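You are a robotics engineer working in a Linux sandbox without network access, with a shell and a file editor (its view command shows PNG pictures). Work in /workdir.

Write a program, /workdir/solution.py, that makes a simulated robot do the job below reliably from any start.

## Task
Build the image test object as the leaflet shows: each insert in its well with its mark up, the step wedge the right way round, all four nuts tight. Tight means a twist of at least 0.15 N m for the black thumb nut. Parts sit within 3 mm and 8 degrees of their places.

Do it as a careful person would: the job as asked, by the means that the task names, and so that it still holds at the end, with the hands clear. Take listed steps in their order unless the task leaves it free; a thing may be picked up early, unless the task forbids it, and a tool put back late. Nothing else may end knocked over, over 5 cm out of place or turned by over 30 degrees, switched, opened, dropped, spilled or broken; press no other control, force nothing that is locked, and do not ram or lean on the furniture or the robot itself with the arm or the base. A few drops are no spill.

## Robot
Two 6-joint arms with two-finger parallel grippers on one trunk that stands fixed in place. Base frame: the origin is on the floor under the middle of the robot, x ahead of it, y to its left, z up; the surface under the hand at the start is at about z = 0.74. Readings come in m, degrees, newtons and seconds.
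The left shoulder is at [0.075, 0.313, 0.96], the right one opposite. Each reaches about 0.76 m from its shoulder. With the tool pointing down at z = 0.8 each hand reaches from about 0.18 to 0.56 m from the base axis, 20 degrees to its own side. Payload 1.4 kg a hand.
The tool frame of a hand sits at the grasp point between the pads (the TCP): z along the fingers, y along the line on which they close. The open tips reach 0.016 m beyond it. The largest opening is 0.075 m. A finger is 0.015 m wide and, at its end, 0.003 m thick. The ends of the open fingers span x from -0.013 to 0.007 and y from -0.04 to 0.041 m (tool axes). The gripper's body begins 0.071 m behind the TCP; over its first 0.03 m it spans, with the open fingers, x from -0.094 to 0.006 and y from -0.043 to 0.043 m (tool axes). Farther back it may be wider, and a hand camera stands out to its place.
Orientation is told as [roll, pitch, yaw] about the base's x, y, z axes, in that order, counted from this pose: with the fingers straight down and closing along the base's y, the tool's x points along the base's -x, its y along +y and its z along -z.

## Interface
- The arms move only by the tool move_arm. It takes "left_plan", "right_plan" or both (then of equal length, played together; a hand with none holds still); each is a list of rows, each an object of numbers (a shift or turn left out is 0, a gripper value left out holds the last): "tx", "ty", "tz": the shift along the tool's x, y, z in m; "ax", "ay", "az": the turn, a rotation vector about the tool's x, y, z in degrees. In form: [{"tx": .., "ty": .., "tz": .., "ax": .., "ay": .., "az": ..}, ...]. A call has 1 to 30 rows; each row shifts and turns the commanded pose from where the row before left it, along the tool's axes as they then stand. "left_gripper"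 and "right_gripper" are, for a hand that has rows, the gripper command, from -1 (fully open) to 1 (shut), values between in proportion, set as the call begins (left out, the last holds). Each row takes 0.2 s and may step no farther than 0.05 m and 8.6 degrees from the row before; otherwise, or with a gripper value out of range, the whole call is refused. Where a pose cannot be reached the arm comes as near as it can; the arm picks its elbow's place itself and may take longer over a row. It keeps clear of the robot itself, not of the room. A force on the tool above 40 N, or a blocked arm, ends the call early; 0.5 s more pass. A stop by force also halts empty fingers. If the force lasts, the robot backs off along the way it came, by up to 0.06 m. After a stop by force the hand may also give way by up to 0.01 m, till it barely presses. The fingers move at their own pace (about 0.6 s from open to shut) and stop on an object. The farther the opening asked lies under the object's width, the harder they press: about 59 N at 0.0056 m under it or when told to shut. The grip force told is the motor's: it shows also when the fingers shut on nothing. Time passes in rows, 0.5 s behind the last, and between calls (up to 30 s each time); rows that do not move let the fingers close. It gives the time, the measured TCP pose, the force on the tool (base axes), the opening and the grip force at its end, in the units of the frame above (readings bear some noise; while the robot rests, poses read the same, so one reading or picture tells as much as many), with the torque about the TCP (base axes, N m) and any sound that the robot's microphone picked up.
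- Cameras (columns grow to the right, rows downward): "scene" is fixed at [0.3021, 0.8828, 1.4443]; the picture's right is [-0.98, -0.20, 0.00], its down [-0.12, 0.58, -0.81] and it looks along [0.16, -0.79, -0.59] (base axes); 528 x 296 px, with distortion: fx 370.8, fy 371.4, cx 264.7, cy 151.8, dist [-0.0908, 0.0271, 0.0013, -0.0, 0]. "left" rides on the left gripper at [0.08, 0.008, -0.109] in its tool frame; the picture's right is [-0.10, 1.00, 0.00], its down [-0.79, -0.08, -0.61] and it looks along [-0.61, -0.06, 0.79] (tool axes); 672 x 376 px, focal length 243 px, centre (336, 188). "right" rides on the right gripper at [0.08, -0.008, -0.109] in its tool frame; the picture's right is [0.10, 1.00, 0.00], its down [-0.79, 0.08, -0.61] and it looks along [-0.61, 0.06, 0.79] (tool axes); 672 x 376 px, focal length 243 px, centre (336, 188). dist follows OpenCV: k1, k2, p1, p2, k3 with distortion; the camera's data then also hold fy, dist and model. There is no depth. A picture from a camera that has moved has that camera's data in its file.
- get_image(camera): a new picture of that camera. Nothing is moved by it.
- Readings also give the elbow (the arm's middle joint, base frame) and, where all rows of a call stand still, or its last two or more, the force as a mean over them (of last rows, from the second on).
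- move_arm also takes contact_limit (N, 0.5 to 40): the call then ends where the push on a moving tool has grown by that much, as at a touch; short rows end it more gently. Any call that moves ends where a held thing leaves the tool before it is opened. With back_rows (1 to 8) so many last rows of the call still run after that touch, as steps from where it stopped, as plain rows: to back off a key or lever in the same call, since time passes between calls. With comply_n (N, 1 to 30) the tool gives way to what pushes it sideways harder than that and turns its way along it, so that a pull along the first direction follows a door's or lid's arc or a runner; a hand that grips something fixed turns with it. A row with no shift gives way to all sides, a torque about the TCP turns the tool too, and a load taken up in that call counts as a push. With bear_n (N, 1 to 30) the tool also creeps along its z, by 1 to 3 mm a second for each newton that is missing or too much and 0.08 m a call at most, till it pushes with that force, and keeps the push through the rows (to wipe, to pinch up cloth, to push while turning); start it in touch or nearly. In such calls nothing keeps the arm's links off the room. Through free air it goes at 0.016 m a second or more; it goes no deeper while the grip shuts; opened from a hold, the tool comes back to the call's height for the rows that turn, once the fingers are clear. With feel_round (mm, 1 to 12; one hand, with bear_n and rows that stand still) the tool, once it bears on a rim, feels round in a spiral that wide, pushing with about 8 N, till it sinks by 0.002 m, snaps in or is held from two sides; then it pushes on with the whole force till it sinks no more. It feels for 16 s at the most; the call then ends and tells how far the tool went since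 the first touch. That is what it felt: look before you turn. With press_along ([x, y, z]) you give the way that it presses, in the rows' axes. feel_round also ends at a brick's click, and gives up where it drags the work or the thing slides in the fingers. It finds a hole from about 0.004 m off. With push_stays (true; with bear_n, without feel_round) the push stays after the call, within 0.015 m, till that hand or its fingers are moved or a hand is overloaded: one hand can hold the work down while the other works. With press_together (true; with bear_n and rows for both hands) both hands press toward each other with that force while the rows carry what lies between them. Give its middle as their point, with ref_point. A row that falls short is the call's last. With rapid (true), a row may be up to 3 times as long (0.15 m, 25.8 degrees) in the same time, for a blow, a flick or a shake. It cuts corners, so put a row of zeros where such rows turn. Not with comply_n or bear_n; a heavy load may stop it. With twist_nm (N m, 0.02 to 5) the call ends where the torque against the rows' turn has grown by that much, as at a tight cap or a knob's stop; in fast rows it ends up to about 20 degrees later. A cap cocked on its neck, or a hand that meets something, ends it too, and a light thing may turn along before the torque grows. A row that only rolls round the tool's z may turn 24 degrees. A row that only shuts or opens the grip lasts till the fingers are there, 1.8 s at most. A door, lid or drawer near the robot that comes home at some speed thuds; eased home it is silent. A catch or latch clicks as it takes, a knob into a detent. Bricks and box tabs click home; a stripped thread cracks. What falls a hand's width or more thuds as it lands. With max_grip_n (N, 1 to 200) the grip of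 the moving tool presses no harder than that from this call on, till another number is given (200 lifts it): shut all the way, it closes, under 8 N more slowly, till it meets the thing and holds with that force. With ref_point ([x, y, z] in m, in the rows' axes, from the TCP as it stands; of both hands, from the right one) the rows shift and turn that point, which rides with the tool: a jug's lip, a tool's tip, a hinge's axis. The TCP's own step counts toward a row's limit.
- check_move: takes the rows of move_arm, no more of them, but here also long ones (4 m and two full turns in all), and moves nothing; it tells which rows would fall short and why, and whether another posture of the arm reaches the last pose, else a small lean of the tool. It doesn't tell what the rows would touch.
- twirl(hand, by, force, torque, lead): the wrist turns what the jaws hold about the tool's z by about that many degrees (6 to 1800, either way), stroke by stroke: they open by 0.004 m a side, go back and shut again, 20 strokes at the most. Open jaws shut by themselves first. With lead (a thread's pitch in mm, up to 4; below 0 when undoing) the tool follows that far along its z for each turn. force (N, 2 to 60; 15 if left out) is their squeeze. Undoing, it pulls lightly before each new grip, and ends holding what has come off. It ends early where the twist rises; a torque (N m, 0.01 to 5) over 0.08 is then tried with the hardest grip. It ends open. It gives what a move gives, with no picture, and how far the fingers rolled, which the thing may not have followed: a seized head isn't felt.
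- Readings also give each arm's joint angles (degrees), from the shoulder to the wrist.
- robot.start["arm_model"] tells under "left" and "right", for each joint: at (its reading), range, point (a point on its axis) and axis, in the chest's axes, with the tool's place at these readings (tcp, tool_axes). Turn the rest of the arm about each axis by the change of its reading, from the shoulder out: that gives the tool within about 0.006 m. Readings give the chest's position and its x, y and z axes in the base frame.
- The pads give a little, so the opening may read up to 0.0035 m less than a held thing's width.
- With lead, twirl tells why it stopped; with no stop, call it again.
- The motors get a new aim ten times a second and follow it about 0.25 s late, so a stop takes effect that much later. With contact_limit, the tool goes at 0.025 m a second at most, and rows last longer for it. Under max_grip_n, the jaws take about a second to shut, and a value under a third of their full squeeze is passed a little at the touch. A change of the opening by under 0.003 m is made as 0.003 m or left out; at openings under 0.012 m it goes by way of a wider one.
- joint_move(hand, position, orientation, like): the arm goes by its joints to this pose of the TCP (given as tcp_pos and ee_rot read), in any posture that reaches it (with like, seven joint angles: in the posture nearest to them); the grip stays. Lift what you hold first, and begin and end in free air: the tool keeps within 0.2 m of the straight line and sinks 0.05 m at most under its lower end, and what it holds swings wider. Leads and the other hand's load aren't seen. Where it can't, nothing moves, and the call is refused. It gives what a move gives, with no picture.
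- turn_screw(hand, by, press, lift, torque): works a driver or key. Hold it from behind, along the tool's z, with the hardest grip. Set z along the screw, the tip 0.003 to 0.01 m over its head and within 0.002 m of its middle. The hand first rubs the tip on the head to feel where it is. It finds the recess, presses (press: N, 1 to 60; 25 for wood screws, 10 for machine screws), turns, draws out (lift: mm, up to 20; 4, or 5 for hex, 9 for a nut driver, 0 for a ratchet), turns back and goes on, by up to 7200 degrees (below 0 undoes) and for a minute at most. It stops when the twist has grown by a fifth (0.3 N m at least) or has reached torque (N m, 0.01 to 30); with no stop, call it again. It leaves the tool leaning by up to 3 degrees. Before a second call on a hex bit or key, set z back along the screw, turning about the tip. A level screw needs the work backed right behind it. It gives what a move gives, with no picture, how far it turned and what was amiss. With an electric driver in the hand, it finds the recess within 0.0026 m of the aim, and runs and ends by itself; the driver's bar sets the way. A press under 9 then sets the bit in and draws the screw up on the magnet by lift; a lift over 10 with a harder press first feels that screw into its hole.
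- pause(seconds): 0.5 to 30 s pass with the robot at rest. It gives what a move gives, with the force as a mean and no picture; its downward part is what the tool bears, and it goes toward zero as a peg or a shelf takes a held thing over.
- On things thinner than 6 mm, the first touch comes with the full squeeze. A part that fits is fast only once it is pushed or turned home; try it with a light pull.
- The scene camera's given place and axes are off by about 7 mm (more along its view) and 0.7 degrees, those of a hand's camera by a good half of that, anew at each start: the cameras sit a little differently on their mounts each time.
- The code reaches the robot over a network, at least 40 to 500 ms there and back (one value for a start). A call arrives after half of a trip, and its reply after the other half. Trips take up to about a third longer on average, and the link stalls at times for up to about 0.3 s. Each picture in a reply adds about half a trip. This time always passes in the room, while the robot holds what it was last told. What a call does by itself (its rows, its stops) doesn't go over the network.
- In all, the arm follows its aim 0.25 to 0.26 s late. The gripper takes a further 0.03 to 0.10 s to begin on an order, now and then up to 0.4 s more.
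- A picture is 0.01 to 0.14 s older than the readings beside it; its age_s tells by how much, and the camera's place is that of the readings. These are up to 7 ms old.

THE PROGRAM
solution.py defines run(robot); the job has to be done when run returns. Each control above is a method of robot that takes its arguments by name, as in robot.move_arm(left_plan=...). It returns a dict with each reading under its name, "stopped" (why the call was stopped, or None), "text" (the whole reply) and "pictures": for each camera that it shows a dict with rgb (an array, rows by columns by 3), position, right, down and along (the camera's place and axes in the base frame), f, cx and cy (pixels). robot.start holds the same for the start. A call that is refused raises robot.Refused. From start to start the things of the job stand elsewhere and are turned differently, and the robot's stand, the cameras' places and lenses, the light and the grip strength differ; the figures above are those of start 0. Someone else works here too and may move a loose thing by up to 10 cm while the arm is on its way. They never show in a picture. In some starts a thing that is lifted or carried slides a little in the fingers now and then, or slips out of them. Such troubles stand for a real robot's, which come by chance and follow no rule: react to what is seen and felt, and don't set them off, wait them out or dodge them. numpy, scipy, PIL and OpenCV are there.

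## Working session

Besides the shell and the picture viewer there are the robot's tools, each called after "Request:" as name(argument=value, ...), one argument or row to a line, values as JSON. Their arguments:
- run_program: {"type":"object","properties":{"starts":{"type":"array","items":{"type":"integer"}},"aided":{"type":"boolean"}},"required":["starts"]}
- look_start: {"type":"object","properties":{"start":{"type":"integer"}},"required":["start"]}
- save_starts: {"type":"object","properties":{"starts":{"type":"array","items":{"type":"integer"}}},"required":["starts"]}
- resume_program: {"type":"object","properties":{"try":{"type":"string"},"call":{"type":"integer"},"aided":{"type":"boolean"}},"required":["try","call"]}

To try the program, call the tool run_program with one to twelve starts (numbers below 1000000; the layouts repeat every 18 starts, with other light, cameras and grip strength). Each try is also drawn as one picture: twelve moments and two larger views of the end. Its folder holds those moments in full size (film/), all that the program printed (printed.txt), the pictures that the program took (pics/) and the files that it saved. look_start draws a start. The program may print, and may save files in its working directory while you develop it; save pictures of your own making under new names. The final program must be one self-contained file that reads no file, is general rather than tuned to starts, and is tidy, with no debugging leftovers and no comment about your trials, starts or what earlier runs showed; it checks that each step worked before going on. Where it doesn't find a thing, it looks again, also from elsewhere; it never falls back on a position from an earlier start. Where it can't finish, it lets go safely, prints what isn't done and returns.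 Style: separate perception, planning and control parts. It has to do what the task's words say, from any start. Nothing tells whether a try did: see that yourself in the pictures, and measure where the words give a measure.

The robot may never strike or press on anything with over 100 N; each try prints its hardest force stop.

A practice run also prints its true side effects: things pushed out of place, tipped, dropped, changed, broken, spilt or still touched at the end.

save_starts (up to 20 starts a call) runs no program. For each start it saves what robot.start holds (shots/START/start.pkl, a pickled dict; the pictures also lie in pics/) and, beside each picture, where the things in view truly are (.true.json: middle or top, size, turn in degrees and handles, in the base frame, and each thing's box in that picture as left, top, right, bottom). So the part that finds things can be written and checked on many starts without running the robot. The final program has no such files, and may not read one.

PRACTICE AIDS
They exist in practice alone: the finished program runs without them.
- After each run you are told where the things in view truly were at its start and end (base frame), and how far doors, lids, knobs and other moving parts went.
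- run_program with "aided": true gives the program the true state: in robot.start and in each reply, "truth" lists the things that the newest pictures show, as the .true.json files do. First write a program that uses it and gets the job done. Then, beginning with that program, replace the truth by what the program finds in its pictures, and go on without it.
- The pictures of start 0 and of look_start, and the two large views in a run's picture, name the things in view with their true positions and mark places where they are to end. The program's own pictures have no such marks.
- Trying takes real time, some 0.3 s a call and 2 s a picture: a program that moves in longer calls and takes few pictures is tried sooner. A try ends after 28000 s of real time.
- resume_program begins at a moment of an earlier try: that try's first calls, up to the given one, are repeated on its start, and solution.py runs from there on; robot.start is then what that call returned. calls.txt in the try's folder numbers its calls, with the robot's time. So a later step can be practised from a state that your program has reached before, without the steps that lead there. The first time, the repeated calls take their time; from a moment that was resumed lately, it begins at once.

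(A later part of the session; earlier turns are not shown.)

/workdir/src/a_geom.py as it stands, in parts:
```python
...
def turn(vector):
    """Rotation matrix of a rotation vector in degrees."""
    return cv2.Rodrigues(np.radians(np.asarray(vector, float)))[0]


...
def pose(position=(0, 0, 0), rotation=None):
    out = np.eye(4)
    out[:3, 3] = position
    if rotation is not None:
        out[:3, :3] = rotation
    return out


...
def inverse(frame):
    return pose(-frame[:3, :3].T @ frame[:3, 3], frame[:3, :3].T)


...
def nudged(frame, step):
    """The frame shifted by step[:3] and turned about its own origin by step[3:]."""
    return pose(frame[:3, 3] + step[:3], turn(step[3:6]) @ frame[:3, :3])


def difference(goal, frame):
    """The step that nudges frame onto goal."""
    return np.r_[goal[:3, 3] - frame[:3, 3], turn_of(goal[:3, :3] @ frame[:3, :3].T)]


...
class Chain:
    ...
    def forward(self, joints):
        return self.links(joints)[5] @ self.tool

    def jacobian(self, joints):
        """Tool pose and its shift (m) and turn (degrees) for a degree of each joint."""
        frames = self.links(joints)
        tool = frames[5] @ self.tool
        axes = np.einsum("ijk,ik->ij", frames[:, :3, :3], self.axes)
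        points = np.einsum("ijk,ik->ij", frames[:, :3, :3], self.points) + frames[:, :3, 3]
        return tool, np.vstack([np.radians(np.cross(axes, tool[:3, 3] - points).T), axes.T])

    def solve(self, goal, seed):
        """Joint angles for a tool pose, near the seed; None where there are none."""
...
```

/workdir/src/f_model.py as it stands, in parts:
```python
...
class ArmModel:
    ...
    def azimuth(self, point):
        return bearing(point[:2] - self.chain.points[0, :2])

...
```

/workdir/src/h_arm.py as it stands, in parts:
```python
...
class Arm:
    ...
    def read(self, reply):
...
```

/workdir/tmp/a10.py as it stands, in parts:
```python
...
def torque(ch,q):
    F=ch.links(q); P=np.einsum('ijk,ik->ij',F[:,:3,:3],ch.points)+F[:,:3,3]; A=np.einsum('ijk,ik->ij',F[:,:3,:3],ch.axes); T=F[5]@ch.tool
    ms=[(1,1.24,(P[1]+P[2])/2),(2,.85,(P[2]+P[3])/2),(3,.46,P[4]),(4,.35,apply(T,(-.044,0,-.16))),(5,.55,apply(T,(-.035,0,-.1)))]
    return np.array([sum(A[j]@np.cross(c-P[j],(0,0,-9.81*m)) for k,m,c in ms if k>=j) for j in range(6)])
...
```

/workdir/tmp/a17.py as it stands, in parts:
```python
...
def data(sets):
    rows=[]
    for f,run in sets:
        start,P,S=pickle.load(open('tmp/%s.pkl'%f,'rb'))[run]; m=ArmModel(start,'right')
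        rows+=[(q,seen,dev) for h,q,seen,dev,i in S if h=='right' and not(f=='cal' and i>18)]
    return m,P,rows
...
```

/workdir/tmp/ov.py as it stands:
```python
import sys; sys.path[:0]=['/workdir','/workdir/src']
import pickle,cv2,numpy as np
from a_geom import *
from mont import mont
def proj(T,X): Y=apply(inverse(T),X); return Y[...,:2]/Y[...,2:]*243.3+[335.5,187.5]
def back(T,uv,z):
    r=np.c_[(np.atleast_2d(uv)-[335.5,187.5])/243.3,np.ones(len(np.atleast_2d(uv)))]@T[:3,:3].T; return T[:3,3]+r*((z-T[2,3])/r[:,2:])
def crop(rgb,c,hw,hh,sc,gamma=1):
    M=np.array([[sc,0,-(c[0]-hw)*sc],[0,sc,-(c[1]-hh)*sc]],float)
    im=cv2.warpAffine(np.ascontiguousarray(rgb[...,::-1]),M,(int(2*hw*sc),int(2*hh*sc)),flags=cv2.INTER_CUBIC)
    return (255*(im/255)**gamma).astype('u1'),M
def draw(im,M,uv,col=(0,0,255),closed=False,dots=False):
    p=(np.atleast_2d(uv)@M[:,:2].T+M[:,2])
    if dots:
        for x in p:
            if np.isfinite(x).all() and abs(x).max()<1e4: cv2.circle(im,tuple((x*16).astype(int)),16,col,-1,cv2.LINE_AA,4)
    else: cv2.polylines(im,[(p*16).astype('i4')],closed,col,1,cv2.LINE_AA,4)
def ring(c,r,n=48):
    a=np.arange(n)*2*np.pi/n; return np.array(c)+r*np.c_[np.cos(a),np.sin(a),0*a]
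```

```bash
cd /workdir; cat src/d_parts.py src/f_model.py src/h_arm.py
```

```text
from c_plate import *
TRAY_FLOOR = 0.744
CELL = 0.0015
WHITE, BLACK = np.full(3, 1 / 3), np.full(3, -1 / 3)
GREY_HUE, TABLE_HUE, PLATE_HUE = (0.32, 0.355, 0.325), TABLE_COLOUR / 3, (0.45, 0.285, 0.265)


def likeness(colours, hue, tolerance):
    """How like a hue some colours are, whatever their brightness; 0 where out of sight."""
    shares = (colours + 5e-4) / (colours + 5e-4).sum(-1, keepdims=True)
    return np.nan_to_num(np.exp(-(np.linalg.norm(shares - np.float32(hue), axis=-1) / tolerance) ** 4))


def prominence(light):
    """The logarithm of each cell's brightness over that of its surroundings."""
    levels = 40 * np.log(np.nan_to_num(light, nan=0.15) / 0.002 + 1)
    return (levels - cv2.medianBlur(np.uint8(np.minimum(levels, 255)), 41)) / 40


def whiteness(colours):
    return likeness(colours, GREY_HUE, 0.09) * np.clip(prominence(colours.min(2)) / 0.8, 0, 1)


def blackness(colours):
    return likeness(colours, GREY_HUE, 0.14) * np.clip(-prominence(colours.max(2)) / 0.8, 0, 1)


def peaks(score, least, most=14):
    """Cells whose score is the highest of their neighbourhood, best first."""
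    rows, columns = np.nonzero((score == cv2.dilate(score, np.ones((15, 15), np.uint8))) & (score > least))
    return sorted(zip(rows, columns), key=lambda cell: -score[cell])[:most]


def ring_edges(centre, outer, inner, count):
    hole = circle_edges(centre, inner, BLACK, round(count * inner / outer) + 4)
    return np.vstack([circle_edges(centre, outer, WHITE, count), hole])


def box_corners(half_x, half_y, bottom, top):
    return np.array([(x, y, z) for x in (-half_x, half_x) for y in (-half_y, half_y) for z in (bottom, top)])


def lean_of(frame):
    return math.degrees(math.acos(np.clip(frame[2, 2], -1, 1)))


class Round:
    """A cylindrical kind of part. Every kind has its frame at half height, z up as it stands."""

    symmetry = None

    def __init__(self, name, radius, height, hue, contrast, bore=0.0, label=0.0):
        self.name, self.radius, self.height, self.width = name, radius, height, 2 * radius
        self.hue, self.contrast, self.bore, self.label = hue, np.array(contrast), bore, label
        self.corners = np.vstack([radius * spokes(12) + end * UP * height / 2 for end in (-1, 1)])

    def shape(self, eye):
        half = self.height / 2
        face = (0, 0, math.copysign(half, eye[2]))
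        white = self.contrast.sum() > 0
        rows = [cylinder_edges(eye, self.radius, -half, half, ANY if white else self.contrast)]
        if abs(eye[2]) - half > 0.25 * np.linalg.norm(eye):
            if self.label and eye[2] > 0:
                rows.append(circle_edges(face, self.label, -self.contrast, 24))
            if white:
                rows.append(ring_edges(face, self.radius, self.bore, 24))
            elif self.bore:
                rows.append(circle_edges(face, self.bore, BLACK, 10))
        return np.vstack(rows)

    def patches(self, eye):
        """Points of the surface that face the eye, and their hues."""
        around, sight = spokes(24), unit(eye)
        side = [self.radius * out + UP * self.height * share for out in around[around @ sight > 0.35]
                for share in (-0.25, 0, 0.25)]
        end = [0.6 * self.radius * out + UP * math.copysign(self.height / 2, eye[2])
               for out in around if abs(sight[2]) > 0.35]
        end_hue = GREY_HUE if self.label and eye[2] > 0 else self.hue
        return np.array(side + end), np.array([self.hue] * len(side) + [end_hue] * len(end))

    def blocks(self, frame):
        """The room that the part takes, as rows of x, y, yaw, half sizes, rounding and top."""
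        axis, top = frame[:3, 2], apply(frame, self.corners)[:, 2].max()
        return [(*frame[:2, 3], bearing(axis), self.height / 2 * math.hypot(*axis[:2]), 0, self.radius, top)]

    def guesses(self, view, centre, distance):
        """For each spot that looks like this kind: poses to try first, and poses to try next."""
        white = self.contrast.sum() > 0
        grid = level_grid(centre, distance, CELL, TRAY_FLOOR + self.height * (0.9 if white else 0.4))
        colours = view.from_above(grid)
        evidence = (whiteness(colours) if white else blackness(colours) if self.hue == GREY_HUE
                    else likeness(colours, self.hue, 0.19))
        for cell in peaks(cv2.GaussianBlur(evidence, (0, 0), 0.7 * self.radius / CELL), 0.13):
            pixel = view.project(grid[cell])
            floor = floor_height(view, view.on_level(pixel, TRAY_FLOOR + 0.008))
            spot = view.on_level(pixel, floor + grid[0, 0, 2] - TRAY_FLOOR) * (1, 1, 0)
            away = 0.005 * unit((spot - view.eye) * (1, 1, 0))
            standing = [pose(spot + k * away + UP * (floor + self.height / 2)) for k in (0, 1, -1)]
            middle = view.on_level(pixel, floor + self.radius)
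            fallen = [pose(middle, turn((0, 0, yaw)) @ turn((0, 90, 0)))
                      for yaw in range(0, 360 if self.label else 180, 30)]
            if self.label:
                fallen.append(standing[0] @ pose(rotation=turn((180, 0, 0))))
            yield standing, fallen


class Wedge:
    """The step wedge, with its high end toward its +y."""

    name, height, width, symmetry, hue = "step wedge", 0.028, 0.016, 360, GREY_HUE
    treads = [(0.0144 * (step - 2), 0.002 + 0.003 * step) for step in range(5)]
    corners = box_corners(0.008, 0.036, -0.014, 0.014) - np.outer([0, 1, 0, 0] * 2, 0.012 * UP)

    def shape(self, eye):
        def across(y, z, side, colour):
            return line_edges((-0.006, y, z), (0.006, y, z), (0, side, 0), colour, 0.002)

        rows = [line_edges((side * 0.008, y - 0.006, z), (side * 0.008, y + 0.006, z), (side, 0, 0), ANY, 0.002)
                for y, z in self.treads for side in (1, -1)]
        rows += [across(-0.036, 0.002, -1, ANY), across(0.036, 0.014, 1, ANY)]
        for y, z in self.treads[1:]:
            if y - 0.0072 - eye[1] > 0.2 * np.linalg.norm(eye):
                rows += [across(y - 0.0072, z, -1, WHITE), across(y - 0.0072, z - 0.003, 1, WHITE)]
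        return np.vstack(rows)

    def patches(self, eye):
        points = np.array([(x, y, z) for y, z in self.treads for x in (-0.004, 0.004)])
        return points, np.array([self.hue] * len(points))

    def blocks(self, frame):
        return [(*frame[:2, 3], yaw_of(frame), 0.008, 0.036, 0, frame[2, 3] + self.height / 2)]

    def guesses(self, view, centre, distance):
        grid = level_grid(centre, distance, CELL, TRAY_FLOOR + 0.022)
        evidence = whiteness(view.from_above(grid)) ** 0.5
        yaws, scores = range(0, 180, 10), []
        for yaw in yaws:
            x, y, _ = np.moveaxis(np.abs(level_grid((0, 0), 0.048, CELL, 0) @ turn((0, 0, yaw))), 2, 0)
            bar = (x < 0.008) & (y < 0.036)
            rim = (x < 0.016) & (y < 0.046) & ~bar
            scores.append(cv2.filter2D(evidence, -1, np.float32(bar / bar.sum() - rim / rim.sum())))
        for cell in peaks(np.max(scores, 0), 0.2, 4):
            floor = floor_height(view, grid[cell])
            middle = view.on_level(view.project(grid[cell]), floor + 0.022) - 0.008 * UP
            yaw = yaws[np.argmax([score[cell] for score in scores])]
            yield [flat_pose(*middle, yaw + spin) for spin in (0, 8, -8, 180, 188, 172)], []


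class Cover:
    """The clear cover, which shows only by the white rims of its holes and of its collar."""

    name, height, width, symmetry, hue = "cover", 0.019, 0.036, 180, GREY_HUE
    sheet = 0.006
    holes = np.array([(x, y, -0.0035) for x, y in STUDS])
    corners = box_corners(*PLATE_HALF, -0.0095, -0.0035)
    rims = np.vstack([ring_edges(hole, 0.0083, 0.0037, 16) for hole in holes]
                     + [ring_edges((0, 0, 0.0095), 0.018, 0.013, 20)])

    def shape(self, eye):
        return self.rims

    def patches(self, eye):
        points = np.vstack([hole + 0.006 * spokes(6) for hole in self.holes])
        return points, np.array([self.hue] * len(points))

    def blocks(self, frame):
        x, y, z = frame[:3, 3]
        return [(x, y, yaw_of(frame), *PLATE_HALF, 0, z - 0.0035), (x, y, 0, 0, 0, 0.018, z + 0.0095)]

    def guesses(self, view, centre, distance):
        grid = level_grid(centre, distance + 0.1, CELL, TRAY_FLOOR + self.sheet)
        evidence = whiteness(view.from_above(grid))
        score = cv2.GaussianBlur(evidence, (0, 0), 0.006 / CELL) - cv2.GaussianBlur(evidence, (0, 0), 0.012 / CELL)
        spots = np.array([grid[cell] for cell in peaks(score, 0.08, 24)]).reshape(-1, 3)
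        found = []
        for first, second in itertools.permutations(spots, 2):
            for one, other in itertools.combinations(self.holes[:3], 2):
                if abs(np.linalg.norm(second - first) / np.linalg.norm(other - one) - 1) < 0.05:
                    frame = flat_pose(0, 0, 0, bearing(second - first) - bearing(other - one))
                    frame = shifted(frame, (first + second) / 2 - apply(frame, (one + other) / 2))
                    collar = view.on_level(view.project(apply(frame, 0.0095 * UP)), grid[0, 0, 2])
                    marks = np.vstack([apply(frame, self.holes), collar + 0.0155 * spokes(6)])
                    cells = (marks - grid[0, 0])[None, :, :2] / CELL
                    holes, rim = sample(score, cells[:, :4], 0), sample(evidence, cells[:, 4:], 0)
                    found.append((np.minimum(holes, 0.15).sum() + 0.3 * rim.mean(), frame))
        yield [frame for _, frame in sorted(found, key=lambda entry: -entry[0])[:6]], []


BLUE = Round("blue insert", 0.011, 0.028, (0.04, 0.21, 0.75), (-0.6, -0.4, 0), label=0.0086)
YELLOW = Round("yellow insert", 0.011, 0.028, (0.6, 0.39, 0.01), (0, 0, -1), label=0.0086)
GREEN = Round("green insert", 0.011, 0.028, (0.05, 0.78, 0.17), (-0.5, 0, -0.5), label=0.0086)
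SPACER = Round("spacer", 0.008, 0.018, GREY_HUE, WHITE, bore=0.0036)
NUT = Round("nut", 0.012, 0.014, GREY_HUE, BLACK, bore=0.003)
PLUG = Round("red plug", 0.012, 0.022, (0.8, 0.11, 0.09), (0, -0.6, -0.4))
WEDGE, COVER = Wedge(), Cover()
KINDS = [COVER, BLUE, YELLOW, GREEN, PLUG, WEDGE, NUT, SPACER]


def floor_height(view, point):
    """The height of what a thing near this point stands on, by the colour around it."""
    around = view.from_above((point * (1, 1, 0) + TRAY_FLOOR * UP + 0.024 * spokes(24))[None])
    votes = [likeness(around, hue, 0.06).sum() for hue in (GREY_HUE, TABLE_HUE, PLATE_HUE)]
    return (TRAY_FLOOR, TABLE, PLATE_TOP)[np.argmax(votes)]


class Sighting:
    """A kind of part fitted to a view from a guess, and how well its edges and colours agree."""

    def __init__(self, view, kind, guess, spread, **options):
        fit = Fit([view], kind.shape, guess, spread, **options)
        self.kind, self.pose, self.quality = kind, fit.pose, fit.quality
        self.share = fit.matches[0].share
        points, hues = kind.patches(apply(inverse(fit.pose), view.eye))
        colours = view.from_above(apply(fit.pose, points)[None])[0]
        seen = np.isfinite(colours).all(1)
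        tolerance = 0.1 if kind.hue == GREY_HUE else 0.22
        self.colour = likeness(colours[seen], hues[seen], tolerance).sum() / max(seen.sum(), 1)
        self.score = self.colour * (fit.support - 0.5 * (len(fit.misses) - fit.support))
        self.good = self.quality > 0.55 and self.colour > 0.7 and self.share > 0.45
        self.range = np.linalg.norm(fit.pose[:3, 3] - view.eye)


def best_sighting(view, kind, guesses, spread, **options):
    sightings = [Sighting(view, kind, guess, spread, **options) for guess in guesses]
    return max(sightings, key=lambda sighting: (sighting.good, sighting.score), default=None)


def detect(view, kind, centre, distance):
    """All good sightings of a kind within about that distance of centre."""
    found = []
    for likely, unlikely in kind.guesses(view, centre, distance):
        best = best_sighting(view, kind, likely, [0.006, 0.006, 0.0015, 0.3, 0.3, 6])
        if unlikely and not (best.good and best.quality > 0.75):
            other = best_sighting(view, kind, unlikely, [0.006, 0.006, 0.002, 0.3, 0.3, 20])
            if other.good and (not best.good or other.score > best.score):
                best = other
        if best and best.good:
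            found.append(best)
    return found
from c_plate import *
STIFFNESS = np.radians([80.0, 80, 80, 10, 10, 10])
CAMERA_CUBE = np.array([(x, y, z) for x in (0.06, 0.11) for y in (-0.03, 0.03) for z in (-0.135, -0.09)])


def hand_solids(width):
    """The gripper at an opening as convex solids, in the tool frame."""
    solids = [np.array([(x, y, z) for x in (-0.094, 0.006) for y in (-0.046, 0.046)
                        for z in (-0.062, -0.11)])]
    for side in (1, -1):
        tip, knee, root = ([(x, side * (width / 2 + y), z) for x in (back, 0.006) for y in (0, thick)]
                           for z, back, thick in ((0.016, -0.005, 0.002), (-0.008, -0.024, 0.005),
                                                  (-0.068, -0.072, 0.026)))
        solids += [np.array(tip + knee), np.array(knee + root)]
    return solids


def read_pose(reply, hand):
    roll, pitch, yaw = reply[hand + "_ee_rot"]
    rotation = turn((0, 0, yaw)) @ turn((0, pitch, 0)) @ turn((roll, 0, 0)) @ TOOL_DOWN
    return pose(reply[hand + "_tcp_pos"], rotation)


class ArmModel:
    """The arm as it truly is: its chain with joint offsets, a base shift and a camera mount."""

    SPREADS = np.array([0.3, 1, 1, 3, 3, 1.5] + [0.005] * 3 + [0.0025] * 3 + [0.5] * 3)

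    def __init__(self, start, hand):
        self.chain = Chain(start, hand)
        self.side = 1 if hand == "left" else -1
        picture = start["pictures"][hand]
        axes = orthonormal(np.array([picture["right"], picture["down"], picture["along"]]).T)
        self.given_mount = inverse(read_pose(start, hand)) @ pose(picture["position"], axes)
        self.adjust(np.zeros(15))

    def adjust(self, errors):
        self.errors, self.offsets, self.shift = errors, errors[:6], errors[6:9]
        self.mount = nudged(self.given_mount, errors[9:])

    def tool(self, joints):
        return shifted(self.chain.forward(joints + self.offsets), self.shift)

    def camera(self, joints):
        return self.tool(joints) @ self.mount

    def azimuth(self, point):
        return bearing(point[:2] - self.chain.points[0, :2])

    def distance(self, point):
        return np.linalg.norm(point[:2] - self.chain.points[0, :2])

    def solve(self, goal, seed=None, elbow=20, margin=3):
        """Joint readings that put the tool at goal with the elbow bent; None if there are none."""
        if seed is None:
            azimuth = self.azimuth(goal[:3, 3])
            roll = wrap(bearing(goal[:3, 1]) - 90 - azimuth)
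            seed = np.array([-self.side * azimuth, 45, 70, 60, 90, self.side * roll])
        joints = self.chain.solve(shifted(goal, -self.shift), seed + self.offsets)
        if joints is None:
            return None
        joints = joints - self.offsets
        low, high = self.chain.limits.T
        within = (joints > low + margin).all() and (joints < high - margin).all()
        return joints if within and joints[2] > elbow else None

    def lean(self, joints, force):
        """How far the soft joints must be aimed past their place to exert a force at the tool."""
        return np.degrees(self.chain.jacobian(joints + self.offsets)[1][:3].T @ force) / STIFFNESS


def calibrate(models, sightings):
    """Adjusts the arm models so that all sightings of the plate agree.

    A sighting holds an arm's model, its joints, the plate's pose in its camera and the number
    of the place where the plate then lay. Returns each sighting's misfit and the last plate pose.
    """
    starts = {place: model.camera(joints) @ seen for model, joints, seen, place in sightings}
    weights = np.array([1 / 0.0007] * 3 + [1 / 0.2] * 3)

    def unpack(values):
        for model, errors in zip(models, values[:30].reshape(2, 15)):
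            model.adjust(errors * model.SPREADS)
        return {place: flat_pose(*(start[:2, 3] + 0.001 * step[:2]), PLATE_TOP, yaw_of(start) + step[2])
                for (place, start), step in zip(starts.items(), values[30:].reshape(-1, 3))}

    def misfits(values):
        plates = unpack(values)
        return np.concatenate([difference(model.camera(joints) @ seen, plates[place]) * weights
                               for model, joints, seen, place in sightings] + [values[:30]])

    first = np.concatenate([model.errors / model.SPREADS for model in models] + [np.zeros(3 * len(starts))])
    result = least_squares(misfits, first, loss="soft_l1", f_scale=2, xtol=1e-4, ftol=1e-4)
    plates = unpack(result.x)
    return np.linalg.norm(result.fun[:-30].reshape(-1, 6), axis=1), plates[sightings[-1][3]]


def viewpoint(model, target, height, yaw):
    """Joints from which the camera, that high above target, sees it clear of the fingers."""
    for tilt in range(0, 45, 5):
        tool = tool_pose((0, 0, 0), yaw, tilt)
        ray = tool[:3, :3] @ (-0.3, 0, 0.95)
        eye = target - ray * height / -ray[2]
        joints = model.solve(shifted(tool, eye - tool[:3, :3] @ model.mount[:3, 3]), elbow=28)
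        if joints is not None:
            return joints
    return None
from f_model import *
OPEN = 0.075


class Halted(Exception):
    """A move ended before its last row."""


class Arm:
    """Moves one arm along joint paths, making up for the friction in its joints."""

    def __init__(self, robot, hand):
        self.robot, self.hand = robot, hand
        self.model = ArmModel(robot.start, hand)
        self.gains = np.ones(3)
        self.lags = np.array([[-0.33, -0.7, -0.45, -0.35, -0.45, -0.42], [0.27, 0.7, 0.35, 0.4, 0.45, 0.42]])
        self.load = np.zeros(3)
        self.read(robot.start)
        self.anchor()

    def read(self, reply):
        self.reply = reply
        joints = np.array(reply[self.hand + "_joint angles"])[JOINTS]
        tool, jacobian = self.model.chain.jacobian(joints)
        weights = np.array([1000.0] * 3 + [1] * 3)
        system = np.vstack([jacobian * weights[:, None], np.eye(6)])
        wanted = np.r_[difference(read_pose(reply, self.hand), tool) * weights, np.zeros(6)]
        self.joints = joints + np.linalg.lstsq(system, wanted, rcond=None)[0]
        self.width = reply[self.hand + "_grip_width"]

    @property
    def tool(self):
        return self.model.tool(self.joints)

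    def anchor(self):
        """Sets the commanded pose to the present one, so that it is known exactly."""
        reply, hand = self.reply, self.hand
        self.command, self.aim, self.lead = read_pose(reply, hand), self.joints, np.zeros(6)
        self.read(self.robot.joint_move(hand=hand, position=list(reply[hand + "_tcp_pos"]),
                                        orientation=list(reply[hand + "_ee_rot"]),
                                        like=list(reply[hand + "_joint angles"])))

    def commands(self, path, pushes, relax):
        """Joint commands that lead the path by friction and by the forces to be exerted."""
        middle, band = self.lags.mean(0), np.diff(self.lags, axis=0)[0] / 2
        commands = []
        for joints, push in zip(path, np.broadcast_to(pushes, (len(path), 3))):
            step = joints - self.aim
            self.aim, self.lead = joints, np.where(np.abs(step) > 0.01, np.sign(step), self.lead)
            rest = joints + middle + self.model.lean(joints, push + self.load)
            commands.append(rest + band * self.lead)
        if relax:
            commands += [commands[-1], rest]
            self.lead = np.zeros(6)
        return commands

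    def rows(self, commands, scale):
        """The rows for joint commands, rounded as the robot rounds them, with the poses they give."""
        rows, reached = [], self.command
        for joints in commands:
            start, goal = reached, self.model.chain.forward(joints)
            whole = difference(goal, start)
            count = int(max(np.linalg.norm(whole[:3]) / 0.049, np.linalg.norm(whole[3:]) / 8.5) / scale) + 1
            for part in range(1, count + 1):
                step = inverse(reached) @ nudged(start, whole * part / count)
                shift, spin = np.round(step[:3, 3], 4), np.round(turn_of(step[:3, :3]), 2)
                reached = reached @ pose(shift, turn(spin))
                row = dict(zip(("tx", "ty", "tz", "ax", "ay", "az"), np.r_[shift, spin].tolist()))
                rows.append((row, reached))
        return rows

    def play(self, path, width=None, push=0.0, relax=True, **options):
        rows = self.rows(self.commands(path, push, relax), 3 if options.get("rapid") else 1)
        if width is not None:
            options[self.hand + "_gripper"] = float(np.clip(1 - 2 * width / OPEN, -1, 1))
        for first in range(0, len(rows), 30):
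            plan, poses = zip(*rows[first:first + 30])
            self.read(self.robot.move_arm(**{self.hand + "_plan": list(plan)}, **options))
            self.command = poses[-1]
            if self.reply["stopped"] or "out of reach" in self.reply["text"]:
                self.command, self.aim = read_pose(self.reply, self.hand), self.joints
                raise Halted(self.reply["stopped"] or "out of reach")

    def sweep(self, goal, start=None):
        """A smooth joint path that does not sag below the line between its ends."""
        start = self.aim if start is None else start
        tools = [self.model.tool(start + (goal - start) * share) for share in np.linspace(0, 1, 7)]
        steps = np.array([difference(after, before) for before, after in zip(tools, tools[1:])])
        length = np.maximum(np.linalg.norm(steps[:, :3], axis=1) / 0.036, np.linalg.norm(steps[:, 3:], axis=1) / 7)
        path = []
        for share in eased(6 * length.max()):
            joints = start + (goal - start) * share
            tool = self.model.tool(joints)
            sag = tools[0][2, 3] + share * (tools[-1][2, 3] - tools[0][2, 3]) - tool[2, 3]
            raised = self.model.solve(shifted(tool, sag * UP), joints) if sag > 0.002 else None
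            path.append(joints if raised is None else raised)
        return path

    def look(self):
        picture = self.robot.get_image(camera=self.hand)["pictures"][self.hand]
        view = View(picture, self.model.camera(self.joints), self.gains)
        view.joints, view.model = self.joints, self.model
        view.hidden = view.outline_mask([apply(self.tool, solid) for solid in hand_solids(self.width)], 7)
        return view


def eased(steps):
    """Shares of a way that is that many full steps long, slow at both ends."""
    count = max(1, math.ceil(steps) + 1)
    sizes = np.minimum(1, np.minimum((np.arange(count) + 1) / 2, (count - np.arange(count) - 0.3) / 2))
    while steps / sizes.sum() > 1:
        sizes = np.insert(sizes, len(sizes) // 2, 1)
    return np.cumsum(sizes) / sizes.sum()
```

```bash
cd /workdir; cat solution.py devlog.py dl.py r; cat tmp/a17.py; cat tmp/survey_exp.py
```

```text
import sys; sys.path[:0]=['/workdir','/workdir/src']
from h_arm import *
from d_parts import *
import devlog; devlog.hook(Arm)
np.set_printoptions(precision=2,suppress=True,linewidth=200)
def run(robot):
    robot=devlog.Spy(robot); arms=[Arm(robot,h) for h in ('left','right')]; L,R=arms; S=[]
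    def go(a,q,**k): a.play(a.sweep(q),**k)
    def park(a): go(a,np.array([-25,15,90,70,90,0.]))
    rng=np.random.default_rng(2)
    try:
        park(L); a=R; m=a.model
        go(a,viewpoint(m,np.array([.47,0,.76]),.27,m.azimuth(WORK_CENTRE)+m.side*30)); v=a.look(); a.gains=colour_gains(v); v.image*=np.float32(a.gains); devlog.LOG[-1]['gains']=a.gains
        P=find_plate(v,WORK_CENTRE,.2).pose; Q=[]
        while len(Q)<36:
            p=np.array([rng.uniform(.3,.58),rng.uniform(-.2,.15),rng.uniform(.84,.98)]); T=tool_pose(p,m.azimuth(p)+rng.uniform(-100,100),rng.uniform(-15,35))
            c=apply(inverse(T@m.mount),P[:3,3]); uv=c[:2]/c[2]*243
            if c[2]<.05 or abs(uv[0])>200 or not -140<uv[1]<-30 or np.linalg.norm(c)>.33 or apply(T,CAMERA_CUBE)[:,0].min()<.2 or apply(T,CAMERA_CUBE)[:,2].min()<.83: continue
            q=m.solve(T,elbow=22)
            if q is not None and (q[2]>60 or rng.random()<.25): Q.append(q)
        while Q:
            q=Q.pop(int(np.argmin([np.abs(x-a.aim).max() for x in Q]))); go(a,q); a.look()
    finally: devlog.save(errors=[a.model.errors for a in arms],start=robot.start)
"""Development-only logging: wraps the robot and Arm.look."""
import pickle, time, cv2, numpy as np
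LOG=[]; CALLS=[0]; LAST={}
class Spy:
    def __init__(s,r): s.r=r; s.start=r.start; s.Refused=r.Refused
    def __getattr__(s,n):
        f=getattr(s.r,n)
        def g(**k):
            CALLS[0]+=1; d=f(**k); LAST[n]=d; LAST['any']=d
            if 'clock' in d: LAST['clock']=d['clock']
            return d
        return g
def hook(Arm):
    look=Arm.look
    def look2(s,*a,**k):
        v=look(s,*a,**k); d=LAST['get_image']; import sys
        f=sys._getframe(1); tag=f.f_code.co_name+'<'+f.f_back.f_code.co_name
        v.index=len(LOG)
        LOG.append(dict(tag=tag,h=s.hand,q=s.joints,w=s.width,png=cv2.imencode('.png',d['pictures'][s.hand]['rgb'])[1],f=v.focal,cam=v.camera,tool=s.tool,gains=s.gains,errors=s.model.errors,truth=d.get('truth'),raw={k:x for k,x in s.reply.items() if k.startswith(s.hand)},pic={k:x for k,x in d['pictures'][s.hand].items() if k!='rgb'},call=CALLS[0],clock=LAST.get('clock')))
        return v
    Arm.look=look2
def save(**k): pickle.dump(dict(log=LOG,**k),open('log.pkl','wb'))
"""dev: load logs"""
import sys,pickle,glob; sys.path[:0]=['/workdir','/workdir/src','/workdir/tmp']
from ov import crop,draw,ring,mont
import importlib,os
for f in sorted(os.listdir('/workdir/src')):
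    if f.endswith('.py'): globals().update({k:v for k,v in vars(importlib.import_module(f[:-3])).items() if not k.startswith('__')})
np.set_printoptions(precision=2,suppress=True,linewidth=200)
def load(run):
    D=pickle.load(open(glob.glob('/workdir/runs/%s*/log.pkl'%run)[0] if not run.endswith('pkl') else run,'rb'))
    for l in D['log']: l['rgb']=cv2.imdecode(l['png'],1)
    return D
def mkview(l,D=None):
    cam,tool=l['cam'],l['tool']
    if D:
        m=ArmModel(D['start'],l['h']); m.adjust(D['errors'][l['h']=='right']); cam,tool=m.camera(l['q']),m.tool(l['q'])
    v=View(dict(rgb=l['rgb'],f=l['f'],cx=336,cy=188),cam,l['gains']); v.hidden=v.outline_mask([apply(tool,s) for s in hand_solids(l['w'])],7); v.tool=tool; v.l=l
    return v
def show(v): return (255*np.clip(v.image,0,1)**(1/2.6)).astype('u1')
#!/bin/sh
cd /workdir; python3 -c "import sys; sys.path.insert(0,'/workdir'); sys.argv=sys.argv[1:]; exec(open('tmp/'+sys.argv[0]+'.py').read())" "$@"
from dl import *
exec(open('tmp/a10.py').read().split('tot={}')[0])
def data(sets):
    rows=[]
    for f,run in sets:
        start,P,S=pickle.load(open('tmp/%s.pkl'%f,'rb'))[run]; m=ArmModel(start,'right')
        rows+=[(q,seen,dev) for h,q,seen,dev,i in S if h=='right' and not(f=='cal' and i>18)]
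    return m,P,rows
for sets in ((('cal2','016_start0'),('cal3','017_start0'),('cal','015_start0')),(('cal2','016_start9'),)):
    m,P,rows=data(sets); c=m.chain; JJ=[c.jacobian(r[0]) for r in rows]; TQ=[torque(c,r[0]) for r in rows]
    def joint(x,q,T,J,t): return shifted(c.forward(q+3*x[:6]),x[6:9]*.01)
    def cart(x,q,T,J,t): return nudged(T,np.r_[J[:3]@x[:6]+x[6:9]*.01+T[:3,:3]@x[18:21]*.005,J[3:]@x[9:15]*3+x[15:18]*2])
    def dls(x,q,T,J,t):
        Jp=J[:3]*57.3; lam=.05*np.exp(x[9]); b=3*x[:6]; e=x[10:13]*.01*57.3-(1+x[13])*Jp@b
        return shifted(c.forward(q+b+Jp.T@np.linalg.solve(Jp@Jp.T+lam**2*np.eye(3),e)),x[6:9]*.01)
    def dls3(x,q,T,J,t):
        Jp=J[:3]*57.3; lam=.05*np.exp(x[9]); b=3*x[:6]; e=x[10:13]*.01*57.3-(1+x[13])*Jp@b; A=Jp[:,:3]
        return shifted(c.forward(q+b+np.r_[A.T@np.linalg.solve(A@A.T+lam**2*np.eye(3),e),0,0,0]),x[6:9]*.01)
    def dls6(x,q,T,J,t):
        w=np.r_[[57.3]*3,[.3*np.exp(x[13])]*3]; A=J*w[:,None]; lam=.05*np.exp(x[9]); e=np.r_[x[10:13]*.01,x[14:17]*3+T[:3,:3]@x[17:20]*3]*w
        return shifted(c.forward(q+x[:6]+A.T@np.linalg.solve(A@A.T+lam**2*np.eye(6),e)),x[6:9]*.01)
    for f in (joint,cart,dls,dls3,dls6):
        def res(x,raw=False):
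            mount=nudged(m.given_mount,x[:6]*m.SPREADS[9:]); r=[]
            for (q,seen,dev),(T,J),t in zip(rows,JJ,TQ):
                d=difference(f(x[6:],q,T,J,t)@mount@seen,P); r.append(d if raw else d/np.hypot(2*dev,np.array([.0006]*3+[.15]*3)))
            return np.array(r) if raw else np.r_[np.concatenate(r),x]
        r=least_squares(res,np.zeros(27)+.01,max_nfev=25); R=res(r.x,1)*np.array([1e3]*3+[1]*3); print(len(rows),f.__name__,'cost %.0f'%(2*r.cost),R.std(0),np.round(r.x[6:],2).tolist())
import sys; sys.path[:0]=['/workdir','/workdir/src']
from h_arm import *
import devlog; devlog.hook(Arm)
np.set_printoptions(precision=2,suppress=True,linewidth=200)
def run(robot):
    robot=devlog.Spy(robot); arms=[Arm(robot,h) for h in ('left','right')]; S=[]; moves=[]
    def go(a,q):
        q0=a.aim; a.play(a.sweep(q)); moves.append((a.hand,q0,q,a.joints))
    def park(a): go(a,np.array([-25,15,90,70,90,0.]))
    try:
        park(arms[1]); P=None
        for a in arms:
            m=a.model
            go(a,viewpoint(m,np.array([.47,0,.76]),.27,m.azimuth(WORK_CENTRE)+m.side*30)); v=a.look(); a.gains=colour_gains(v); v.image*=np.float32(a.gains); devlog.LOG[-1]['gains']=a.gains
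            f=find_plate(v,WORK_CENTRE,.2); print(a.hand,a.gains,f and (round(f.support),round(f.quality,2)))
            P=f.pose; S.append((m,a.joints,inverse(v.camera)@f.pose,0)); _,P=calibrate([x.model for x in arms],S); az=m.azimuth(P[:3,3])
            for dy,h in ((75,.19),(25,.15),(-25,.2),(-75,.17)):
                q=viewpoint(m,P[:3,3],h,az+m.side*dy)
                if q is None: print('no view'); continue
                go(a,q); v=a.look(); f=find_plate(v,P[:3,3],.04,yaw_of(P)+np.arange(-8,9,4))
                if f: S.append((m,a.joints,inverse(v.camera)@f.pose,0)); r,P=calibrate([x.model for x in arms],S)
                else: print('miss')
            print(r,m.errors[:6],m.errors[6:12]*1e3,m.errors[12:])
            for tg,h,dy in (((.3,m.side*.12,.74),.28,0),((.53,m.side*.25,.75),.25,0),((.58,m.side*.27,.75),.2,60),((.47,m.side*.25,.75),.17,-50),((.45,m.side*.25,.75),.17,90)):
                tg=np.array(tg); q=viewpoint(m,tg,h,m.azimuth(tg)+dy)
                if q is None: print('no view',tg); continue
                go(a,q); a.look()
            park(a)
    finally: devlog.save(moves=moves,errors=[a.model.errors for a in arms],start=robot.start)
```

View /workdir/start0/pics/000_scene.png

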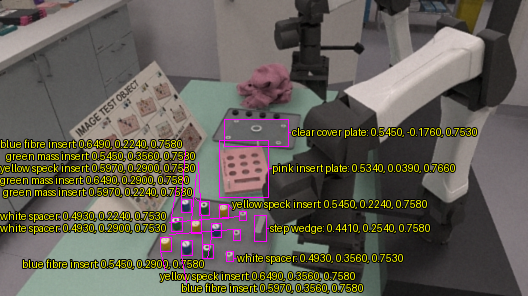

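```bash
cd /workdir; head -20 tmp/a10.py; cat > tmp/a18.py <<'E'
from dl import *
exec(open('tmp/a17.py').read().split('for sets in')[0])
for sets in ((('cal2','016_start0'),('cal3','017_start0'),('cal','015_start0')),(('cal2','016_start9'),)):
    m,P,rows=data(sets); c=m.chain; JJ=[c.jacobian(r[0]) for r in rows]; TQ=[torque(c,r[0]) for r in rows]
    def mk(it,off,tilt,flex):
      def f(x,q,T,J,t):
        w=np.r_[[57.3]*3,[.3*np.exp(x[13])]*3]; lam=.05*np.exp(x[9])
        for k in range(it):
            A=J*w[:,None]; Az=turn((0,0,m.azimuth(T[:3,3])))
            e=np.r_[x[10:13]*.005+T[:3,:3]@x[20:23]*.005+Az@x[23:26]*.005,x[14:17]*3+T[:3,:3]@x[17:20]*3+Az@x[26:29]*3]*w
            q2=q+x[:6]*off+A.T@np.linalg.solve(A@A.T+lam**2*np.eye(6),e)+flex*x[31:37]*t*.1
            if k<it-1: T,J=c.jacobian(q2)
        return pose(x[6:9]*.01,turn((x[29]*tilt,x[30]*tilt,0)))@c.forward(q2)
      return f
    for name,f in (('1',mk(1,1,0,0)),('1t',mk(1,1,.5,0)),('3t',mk(3,1,.5,0)),('1tf',mk(1,1,.5,1))):
        def res(x,raw=False):
            mount=nudged(m.given_mount,x[:6]*m.SPREADS[9:]); r=[]
            for (q,seen,dev),(T,J),t in zip(rows,JJ,TQ):
                d=difference(f(x[6:],q,T,J,t)@mount@seen,P); r.append(d if raw else d/np.hypot(2*dev,np.array([.0006]*3+[.15]*3)))
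            return np.array(r) if raw else np.r_[np.concatenate(r),x]
        r=least_squares(res,np.zeros(43)+.01,max_nfev=20); R=res(r.x,1)*np.array([1e3]*3+[1]*3); x=r.x[6:]
        print(len(rows),name,'cost %.0f'%(2*r.cost),R.std(0),'off',x[:6],'lam',x[[9,13]],'\n   p',x[10:13]*5,x[20:23]*5,x[23:26]*5,'r',x[14:17]*3,x[17:20]*3,x[26:29]*3,'tilt',x[29:31]*.5,'flex',x[31:37]*.1)
E
time ./r a18
```

```text
from dl import *
out=pickle.load(open('tmp/cal.pkl','rb'))
def torque(ch,q):
    F=ch.links(q); P=np.einsum('ijk,ik->ij',F[:,:3,:3],ch.points)+F[:,:3,3]; A=np.einsum('ijk,ik->ij',F[:,:3,:3],ch.axes); T=F[5]@ch.tool
    ms=[(1,1.24,(P[1]+P[2])/2),(2,.85,(P[2]+P[3])/2),(3,.46,P[4]),(4,.35,apply(T,(-.044,0,-.16))),(5,.55,apply(T,(-.035,0,-.1)))]
    return np.array([sum(A[j]@np.cross(c-P[j],(0,0,-9.81*m)) for k,m,c in ms if k>=j) for j in range(6)])
tot={}
for run,(start,P,S) in out.items():
  for h in ('left','right'):
    m=ArmModel(start,h); s=[x for x in S if x[0]==h]; tq=[torque(m.chain,x[1]) for x in s]
    if run=='015_start0' and h=='right': print(np.array(tq))
    for name,f in dict(none=lambda x,t,q:0*t,flex=lambda x,t,q:t*np.r_[0,x[0]*.3,x[1]*.3,x[2]*1.5,x[2]*1.5,0],play=lambda x,t,q:np.r_[0,0,0,x[0]*np.tanh(t[3]/.05),x[1]*np.tanh(t[4]/.05),x[2]*np.tanh(t[5]/.02)]*.5,gain=lambda x,t,q:np.r_[0,x[:3]*(q[1:4]-60)*.02,0,0],both=lambda x,t,q:t*np.r_[0,x[0]*.3,x[1]*.3,x[2]*1.5,x[2]*1.5,0]+np.r_[0,0,0,x[3]*np.tanh(t[3]/.05),x[4]*np.tanh(t[4]/.05),x[5]*np.tanh(t[5]/.02)]*.5).items():
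        def res(x):
            m.adjust(x[:15]*m.SPREADS*np.array([1,2,2,1,1,1]+[1]*9)); r=[]
            for (_,q,seen,dev,i),t in zip(s,tq):
                w=1/np.hypot(2*dev,np.array([.0006]*3+[.15]*3)); r.append(difference(m.camera(q+f(x[15:],t,q))@seen,P)*w)
            return np.r_[np.concatenate(r),x[:6],x[6:9]*.3,x[9:]]
        r=least_squares(res,np.zeros(21)); tot.setdefault(name,[]).append(round(2*r.cost))
        if name in('flex','both') and len(s)>6: print(run[4:],h,name,'cost %.0f'%(2*r.cost),m.errors[:6],np.round(m.errors[6:12]*1e3,0),r.x[15:])
for k in tot: print(k,tot[k])
83 1 cost 1366 [1.34 1.33 1.34 0.21 0.36 0.17] off [ 0.26  0.82  0.94  4.48  1.25 -0.09] lam [-0.44  2.75] 
   p [25.02  9.03 12.97] [1.13 1.58 2.09] [ 2.57 -3.85 12.97] r [ 0.38 -1.14 -0.07] [-0.27  0.63 -0.1 ] [ 0.26  0.02 -0.07] tilt [0. 0.] flex [0. 0. 0. 0. 0. 0.]
83 1t cost 1325 [1.35 1.28 1.28 0.21 0.36 0.18] off [ 0.34  2.07  0.9   4.3   1.26 -0.06] lam [-0.44  2.71] 
   p [24.39  8.09 12.  ] [1.49 2.43 1.56] [ 3.95 -3.7  12.  ] r [-0.02 -0.08 -0.1 ] [-0.43  0.58 -0.17] [ 0.19 -0.85 -0.1 ] tilt [ 0.53 -1.19] flex [0. 0. 0. 0. 0. 0.]
83 3t cost 1189 [1.26 1.33 1.09 0.21 0.35 0.18] off [ 0.29  2.12  0.67  4.15  1.35 -0.22] lam [-0.22  2.81] 
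   p [28.41  7.41  4.75] [ 4.46  1.82 -0.83] [ 0.36 -3.12  4.75] r [-0.19  0.08 -0.14] [-0.29  1.14 -0.08] [ 0.35 -0.7  -0.14] tilt [ 0.63 -1.17] flex [0. 0. 0. 0. 0. 0.]
83 1tf cost 1137 [1.39 1.25 1.04 0.17 0.26 0.18] off [ 0.32 -2.77  3.7   4.74  1.35 -0.05] lam [-0.43  2.45] 
   p [23.96  9.09  3.14] [ 1.94  2.61 -1.72] [11.86 -3.07  3.14] r [ 0.22 -0.13 -0.04] [-0.27  0.28 -0.14] [ 0.12 -0.22 -0.04] tilt [ 0.51 -1.18] flex [ 0.    0.21 -0.22  0.32  0.03  0.  ]
37 1 cost 87 [0.45 0.56 0.38 0.1  0.09 0.06] off [-0.35  0.69 -0.1  -0.36 -0.15  1.03] lam [1.33 0.99] 
   p [-2.78  7.14  1.48] [-1.71 -0.45  3.06] [-2.6  -1.68  1.48] r [-0.92 -1.3   0.31] [ 0.12 -0.17  0.94] [ 0.63 -0.21  0.31] tilt [0. 0.] flex [0. 0. 0. 0. 0. 0.]
37 1t cost 55 [0.38 0.45 0.23 0.08 0.08 0.06] off [ 0.07  0.47 -0.14 -0.38 -0.06  0.33] lam [-0.08  0.34] 
   p [ 0.9  -1.31 -0.06] [-3.67  2.29  1.64] [-2.24  1.8  -0.06] r [ 0.32 -0.62  0.1 ] [-0.28  0.03  1.69] [0.2  0.13 0.1 ] tilt [-0.75 -0.37] flex [0. 0. 0. 0. 0. 0.]
37 3t cost 54 [0.38 0.45 0.23 0.08 0.08 0.06] off [ 0.07  0.49 -0.17 -0.36 -0.06  0.32] lam [-0.26  0.26] 
   p [ 0.19 -2.03 -0.31] [-4.31  2.32  1.67] [-2.27  1.81 -0.31] r [ 0.3  -0.58  0.11] [-0.35  0.01  1.73] [0.19 0.08 0.11] tilt [-0.74 -0.39] flex [0. 0. 0. 0. 0. 0.]
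37 1tf cost 48 [0.35 0.44 0.21 0.06 0.06 0.06] off [ 0.09 -0.48  0.19 -0.55 -0.02  0.3 ] lam [-0.23  0.32] 
   p [ 0.44 -1.26 -0.94] [-3.61  2.28  1.54] [-0.64  1.59 -0.94] r [ 0.41 -0.57  0.09] [-0.31 -0.06  1.73] [0.1  0.4  0.09] tilt [-0.72 -0.39] flex [0.   0.05 0.04 0.07 0.01 0.  ]
real	0m50.214s
user	1m3.782s
sys	0m0.147s
```

```bash
cd /workdir; cat > tmp/a19.py <<'E'
from dl import *
exec(open('tmp/a17.py').read().split('for sets in')[0])
for sets in ((('cal2','016_start0'),('cal3','017_start0'),('cal','015_start0')),):
    m,P,rows=data(sets); c=m.chain; JJ=[c.jacobian(r[0]) for r in rows]; TQ=[torque(c,r[0]) for r in rows]
    def f(x,q,T,J,t):
        w=np.r_[[57.3]*3,[3*np.exp(x[13])]*3]; lam=.04*np.exp(x[9]); q1=q+x[:6]*2
        for k in range(3):
            A=J*w[:,None]
            e=np.r_[x[10:13]*.015,0,0,0]*w
            q2=q1+A.T@np.linalg.solve(A@A.T+lam**2*np.eye(6),e)
            if k<2: T,J=c.jacobian(q2)
        return pose(x[6:9]*.01,turn((x[14]*.5,x[15]*.5,0)))@c.forward(q2)
    def res(x,raw=False):
        mount=nudged(m.given_mount,x[:6]*m.SPREADS[9:]); r=[]
        for (q,seen,dev),(T,J),t in zip(rows,JJ,TQ):
            d=difference(f(x[6:],q,T,J,t)@mount@seen,P); r.append(d if raw else d/np.hypot(2*dev,np.array([.0006]*3+[.15]*3)))
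        return np.array(r) if raw else np.r_[np.concatenate(r),x]
    r=least_squares(res,np.zeros(22)+.01,max_nfev=20); R=res(r.x,1)*np.array([1e3]*3+[1]*3); x=r.x[6:]
    print(len(rows),'cost %.0f'%(2*r.cost),R.std(0),'off',x[:6]*2,'lam',x[[9,13]],'p',x[10:13]*15,'shift',x[6:9]*10,'tilt',x[14:16]*.5)
    mount=nudged(m.given_mount,r.x[:6]*m.SPREADS[9:])
    # residual in joint space
    for (q,seen,dev),(T,J),t in list(zip(rows,JJ,TQ))[37:73]:
        Tt=P@inverse(seen)@inverse(mount); Tm=f(x,q,T,J,t); d=difference(Tt,Tm); dq=np.linalg.solve(J,d)
        print(np.round(q).astype(int),np.round(dq,1),np.round(t[3:],2),np.round(d*[1e3,1e3,1e3,1,1,1],1))
E
time ./r a19
```

```text
83 cost 1183 [1.29 1.34 1.17 0.2  0.35 0.17] off [ 0.07  1.75  0.96  3.74  1.13 -0.14] lam [0.03 1.07] p [30.23  6.03  4.26] shift [13.12  6.8  -3.38] tilt [ 0.66 -1.16]
[39 54 36 81 95 28] [ 0.4  2.8 -5.7  3.6  0.   0.6] [ 0.35 -0.01 -0.  ] [-0.9  3.6  1.6 -0.4  0.6 -0.2]
[44 51 56 53 93  7] [-0.1  0.1 -0.1  0.2 -0.1  0. ] [ 0.59 -0.01 -0.  ] [ 0.2 -0.6 -0.1 -0.   0.1 -0.1]
[34 42 64 41 89 -1] [ 0.1 -0.1  0.1 -0.1 -0.  -0.1] [ 0.85  0.   -0.  ] [-0.7  0.8 -0.1  0.  -0.   0.2]
[38 43 70 40 89 -2] [-0.1 -0.1  0.1 -0.1 -0.1 -0.2] [ 0.74  0.01 -0.  ] [ 0.8 -1.   0.3  0.  -0.1  0.1]
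[37 48 66 31 94  6] [-0.1  0.1 -0.2  0.1 -0.2 -0.2] [ 0.88 -0.02 -0.  ] [ 0.5 -0.1  0.4  0.   0.   0.2]
[47 39 74 43 98 17] [-0.2 -0.3  0.6 -0.5 -0.1 -0.3] [ 0.67 -0.04  0.  ] [ 1.1 -1.5  0.3  0.1 -0.2  0. ]
[54 38 75 43 94  8] [-0.1 -0.1  0.5 -0.3 -0.  -0.2] [ 0.68 -0.02 -0.  ] [ 0.1 -1.2 -1.  -0.1 -0.   0.1]
[51 50 65 38 90 -1] [ 0.1  0.2 -0.4  0.2  0.1 -0.2] [ 0.74  0.   -0.  ] [ 0.3  0.7  0.2 -0.1 -0.1  0.2]
[ 35  44  61  47  81 -16] [ 0.1 -0.2  0.3  0.   0.   0. ] [ 0.77  0.04 -0.  ] [-1.6  0.1 -0.1 -0.1  0.1  0.1]
[ 35  43  61  58  86 -11] [-0.  -0.4  0.6 -0.3 -0.   0. ] [ 0.56  0.02 -0.  ] [-0.8 -0.6  0.3  0.1 -0.  -0. ]
[ 33  47  64  40  72 -30] [ 0.1 -0.2  0.5 -0.2  0.   0. ] [ 0.76  0.08 -0.  ] [-1.2  0.  -0.5 -0.   0.   0. ]
[ 44  33  84  33  80 -17] [-0.1 -0.2  0.4 -0.2  0.1 -0.2] [ 0.78  0.05 -0.  ] [ 0.2 -1.5 -0.7 -0.1 -0.1 -0. ]
[ 43  28  90  35  81 -17] [-0.1 -0.3  0.6 -0.4 -0.  -0.2] [ 0.74  0.04 -0.  ] [-0.1 -1.6 -0.6  0.  -0.1  0. ]
[ 45  35  92  20  79 -16] [-0.1  0.   0.1 -0.2  0.1 -0.1] [ 0.85  0.05 -0.  ] [ 1.1 -1.  -0.8 -0.1 -0.1 -0.1]
[23 43 77 29 94  7] [-0.  -0.1  0.1 -0.2 -0.1 -0. ] [ 0.82 -0.02 -0.  ] [ 0.5  0.3  0.3  0.1 -0.2  0.1]
[34 39 61 46 97 10] [-0.2 -0.2  0.2 -0.2 -0.2 -0.2] [ 0.86 -0.03 -0.  ] [ 0.9 -1.4  0.9  0.2 -0.1  0.1]
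[ 45  45  62  49 101  24] [-0.1 -0.1 -0.  -0.  -0.1 -0.2] [ 0.66 -0.05 -0.  ] [ 1.1 -0.6  0.8  0.1 -0.1  0.1]
[ 34  38  80  43 106  38] [ 0.  -0.3  0.5 -0.5 -0.1 -0.3] [ 0.58 -0.07  0.  ] [-0.5 -0.1  0.1  0.1 -0.1  0.3]
[ 33  44  61  63 111  59] [ 0.1 -0.4  0.6 -0.3  0.1  0. ] [ 0.44 -0.1  -0.  ] [-0.7 -0.2  0.5 -0.  -0.2  0. ]
[ 42  35  67  71 119  75] [-0.2 -0.7  1.1 -0.7  0.  -0.2] [ 0.32 -0.14  0.  ] [-0.1 -2.5  0.2  0.1 -0.2 -0. ]
[ 54  56  48  72 123  83] [ 0.1  1.1 -1.8  1.   0.2 -0. ] [ 0.27 -0.17 -0.  ] [ 0.9  1.2 -1.2 -0.4  0.1  0.1]
[ 39  42  65  75 103  99] [ 0.1 -0.4  0.6 -0.7  0.2  0. ] [ 0.13 -0.04  0.  ] [ 0.2  0.6  0.1  0.1 -0.5  0.1]
[35 42 67 70 95 79] [ 0.1 -0.5  0.5 -0.5  0.1 -0.1] [0.18 0.02 0.  ] [ 0.   0.4  1.   0.1 -0.4  0.2]
[27 48 52 77 94 62] [-0.1 -0.5  1.  -0.4 -0.   0.1] [ 0.21  0.01 -0.  ] [-1.4 -1.2 -0.6 -0.1  0.1 -0.2]
[ 39  50  56  52 113  43] [-0.1  0.1 -0.3  0.2 -0.1 -0.1] [ 0.64 -0.11 -0.  ] [ 0.4 -0.5 -0.1 -0.   0.1  0. ]
[ 54  39  86  22 101  16] [-0.2  0.1  0.2 -0.2 -0.1 -0.4] [ 0.85 -0.05 -0.  ] [ 1.3 -1.1 -1.3 -0.1 -0.   0.2]
[57 36 87 27 98 13] [-0.   0.1  0.1 -0.2  0.1 -0.2] [ 0.79 -0.04  0.  ] [ 0.6 -0.4 -1.4 -0.1 -0.1  0.1]
[ 51  44  59  76  89 -39] [-0.  -0.5  0.6 -0.6 -0.1 -0.2] [ 0.17 -0.02 -0.  ] [ 0.5  0.4  0.7  0.4 -0.2  0.2]
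[ 37  39  61  65  77 -40] [-0.  -0.3  0.3 -0.2 -0.1 -0.1] [ 0.48  0.05 -0.  ] [-0.2 -0.5  0.7  0.1 -0.1  0.1]
[ 42  42  64  69  81 -58] [-0.2 -0.4  0.5 -0.4 -0.1 -0.2] [ 0.28  0.02 -0.  ] [ 1.  -1.2  0.4  0.2 -0.2 -0.1]
[ 26  41  66  61  67 -62] [-0.  -0.4  0.6 -0.2 -0.   0. ] [ 0.42  0.11 -0.  ] [-1.5 -0.8  0.1  0.   0.1 -0. ]
[ 26  40  73  55  61 -65] [ 0.1 -0.3  0.4 -0.3 -0.   0.1] [ 0.44  0.14 -0.  ] [-0.8  0.8  0.5  0.1 -0.2  0.1]
[ 22  40  72  62  60 -78] [ 0.1 -0.5  0.7 -0.4  0.   0.1] [ 0.3   0.15 -0.  ] [-1.1  0.   0.7  0.1 -0.2 -0. ]
[ 27  36  80  60  66 -81] [ 0.  -0.4  0.8 -0.6 -0.   0.1] [ 0.26  0.11 -0.  ] [-0.7 -0.1 -0.1  0.2 -0.3 -0. ]
[ 48  55  46  79  89 -69] [ 0.   0.7 -1.3  0.8 -0.5  0.2] [ 0.18 -0.04  0.  ] [-0.7  2.   0.   0.2  0.4 -0.1]
[ 34  69  23  73  79 -37] [  0.2  10.8 -20.9  11.2  -0.    0.8] [0.49 0.04 0.  ] [ 1.2  4.1 -3.4 -0.5  1.2 -0.5]
real	0m6.553s
user	0m7.983s
sys	0m0.090s
```

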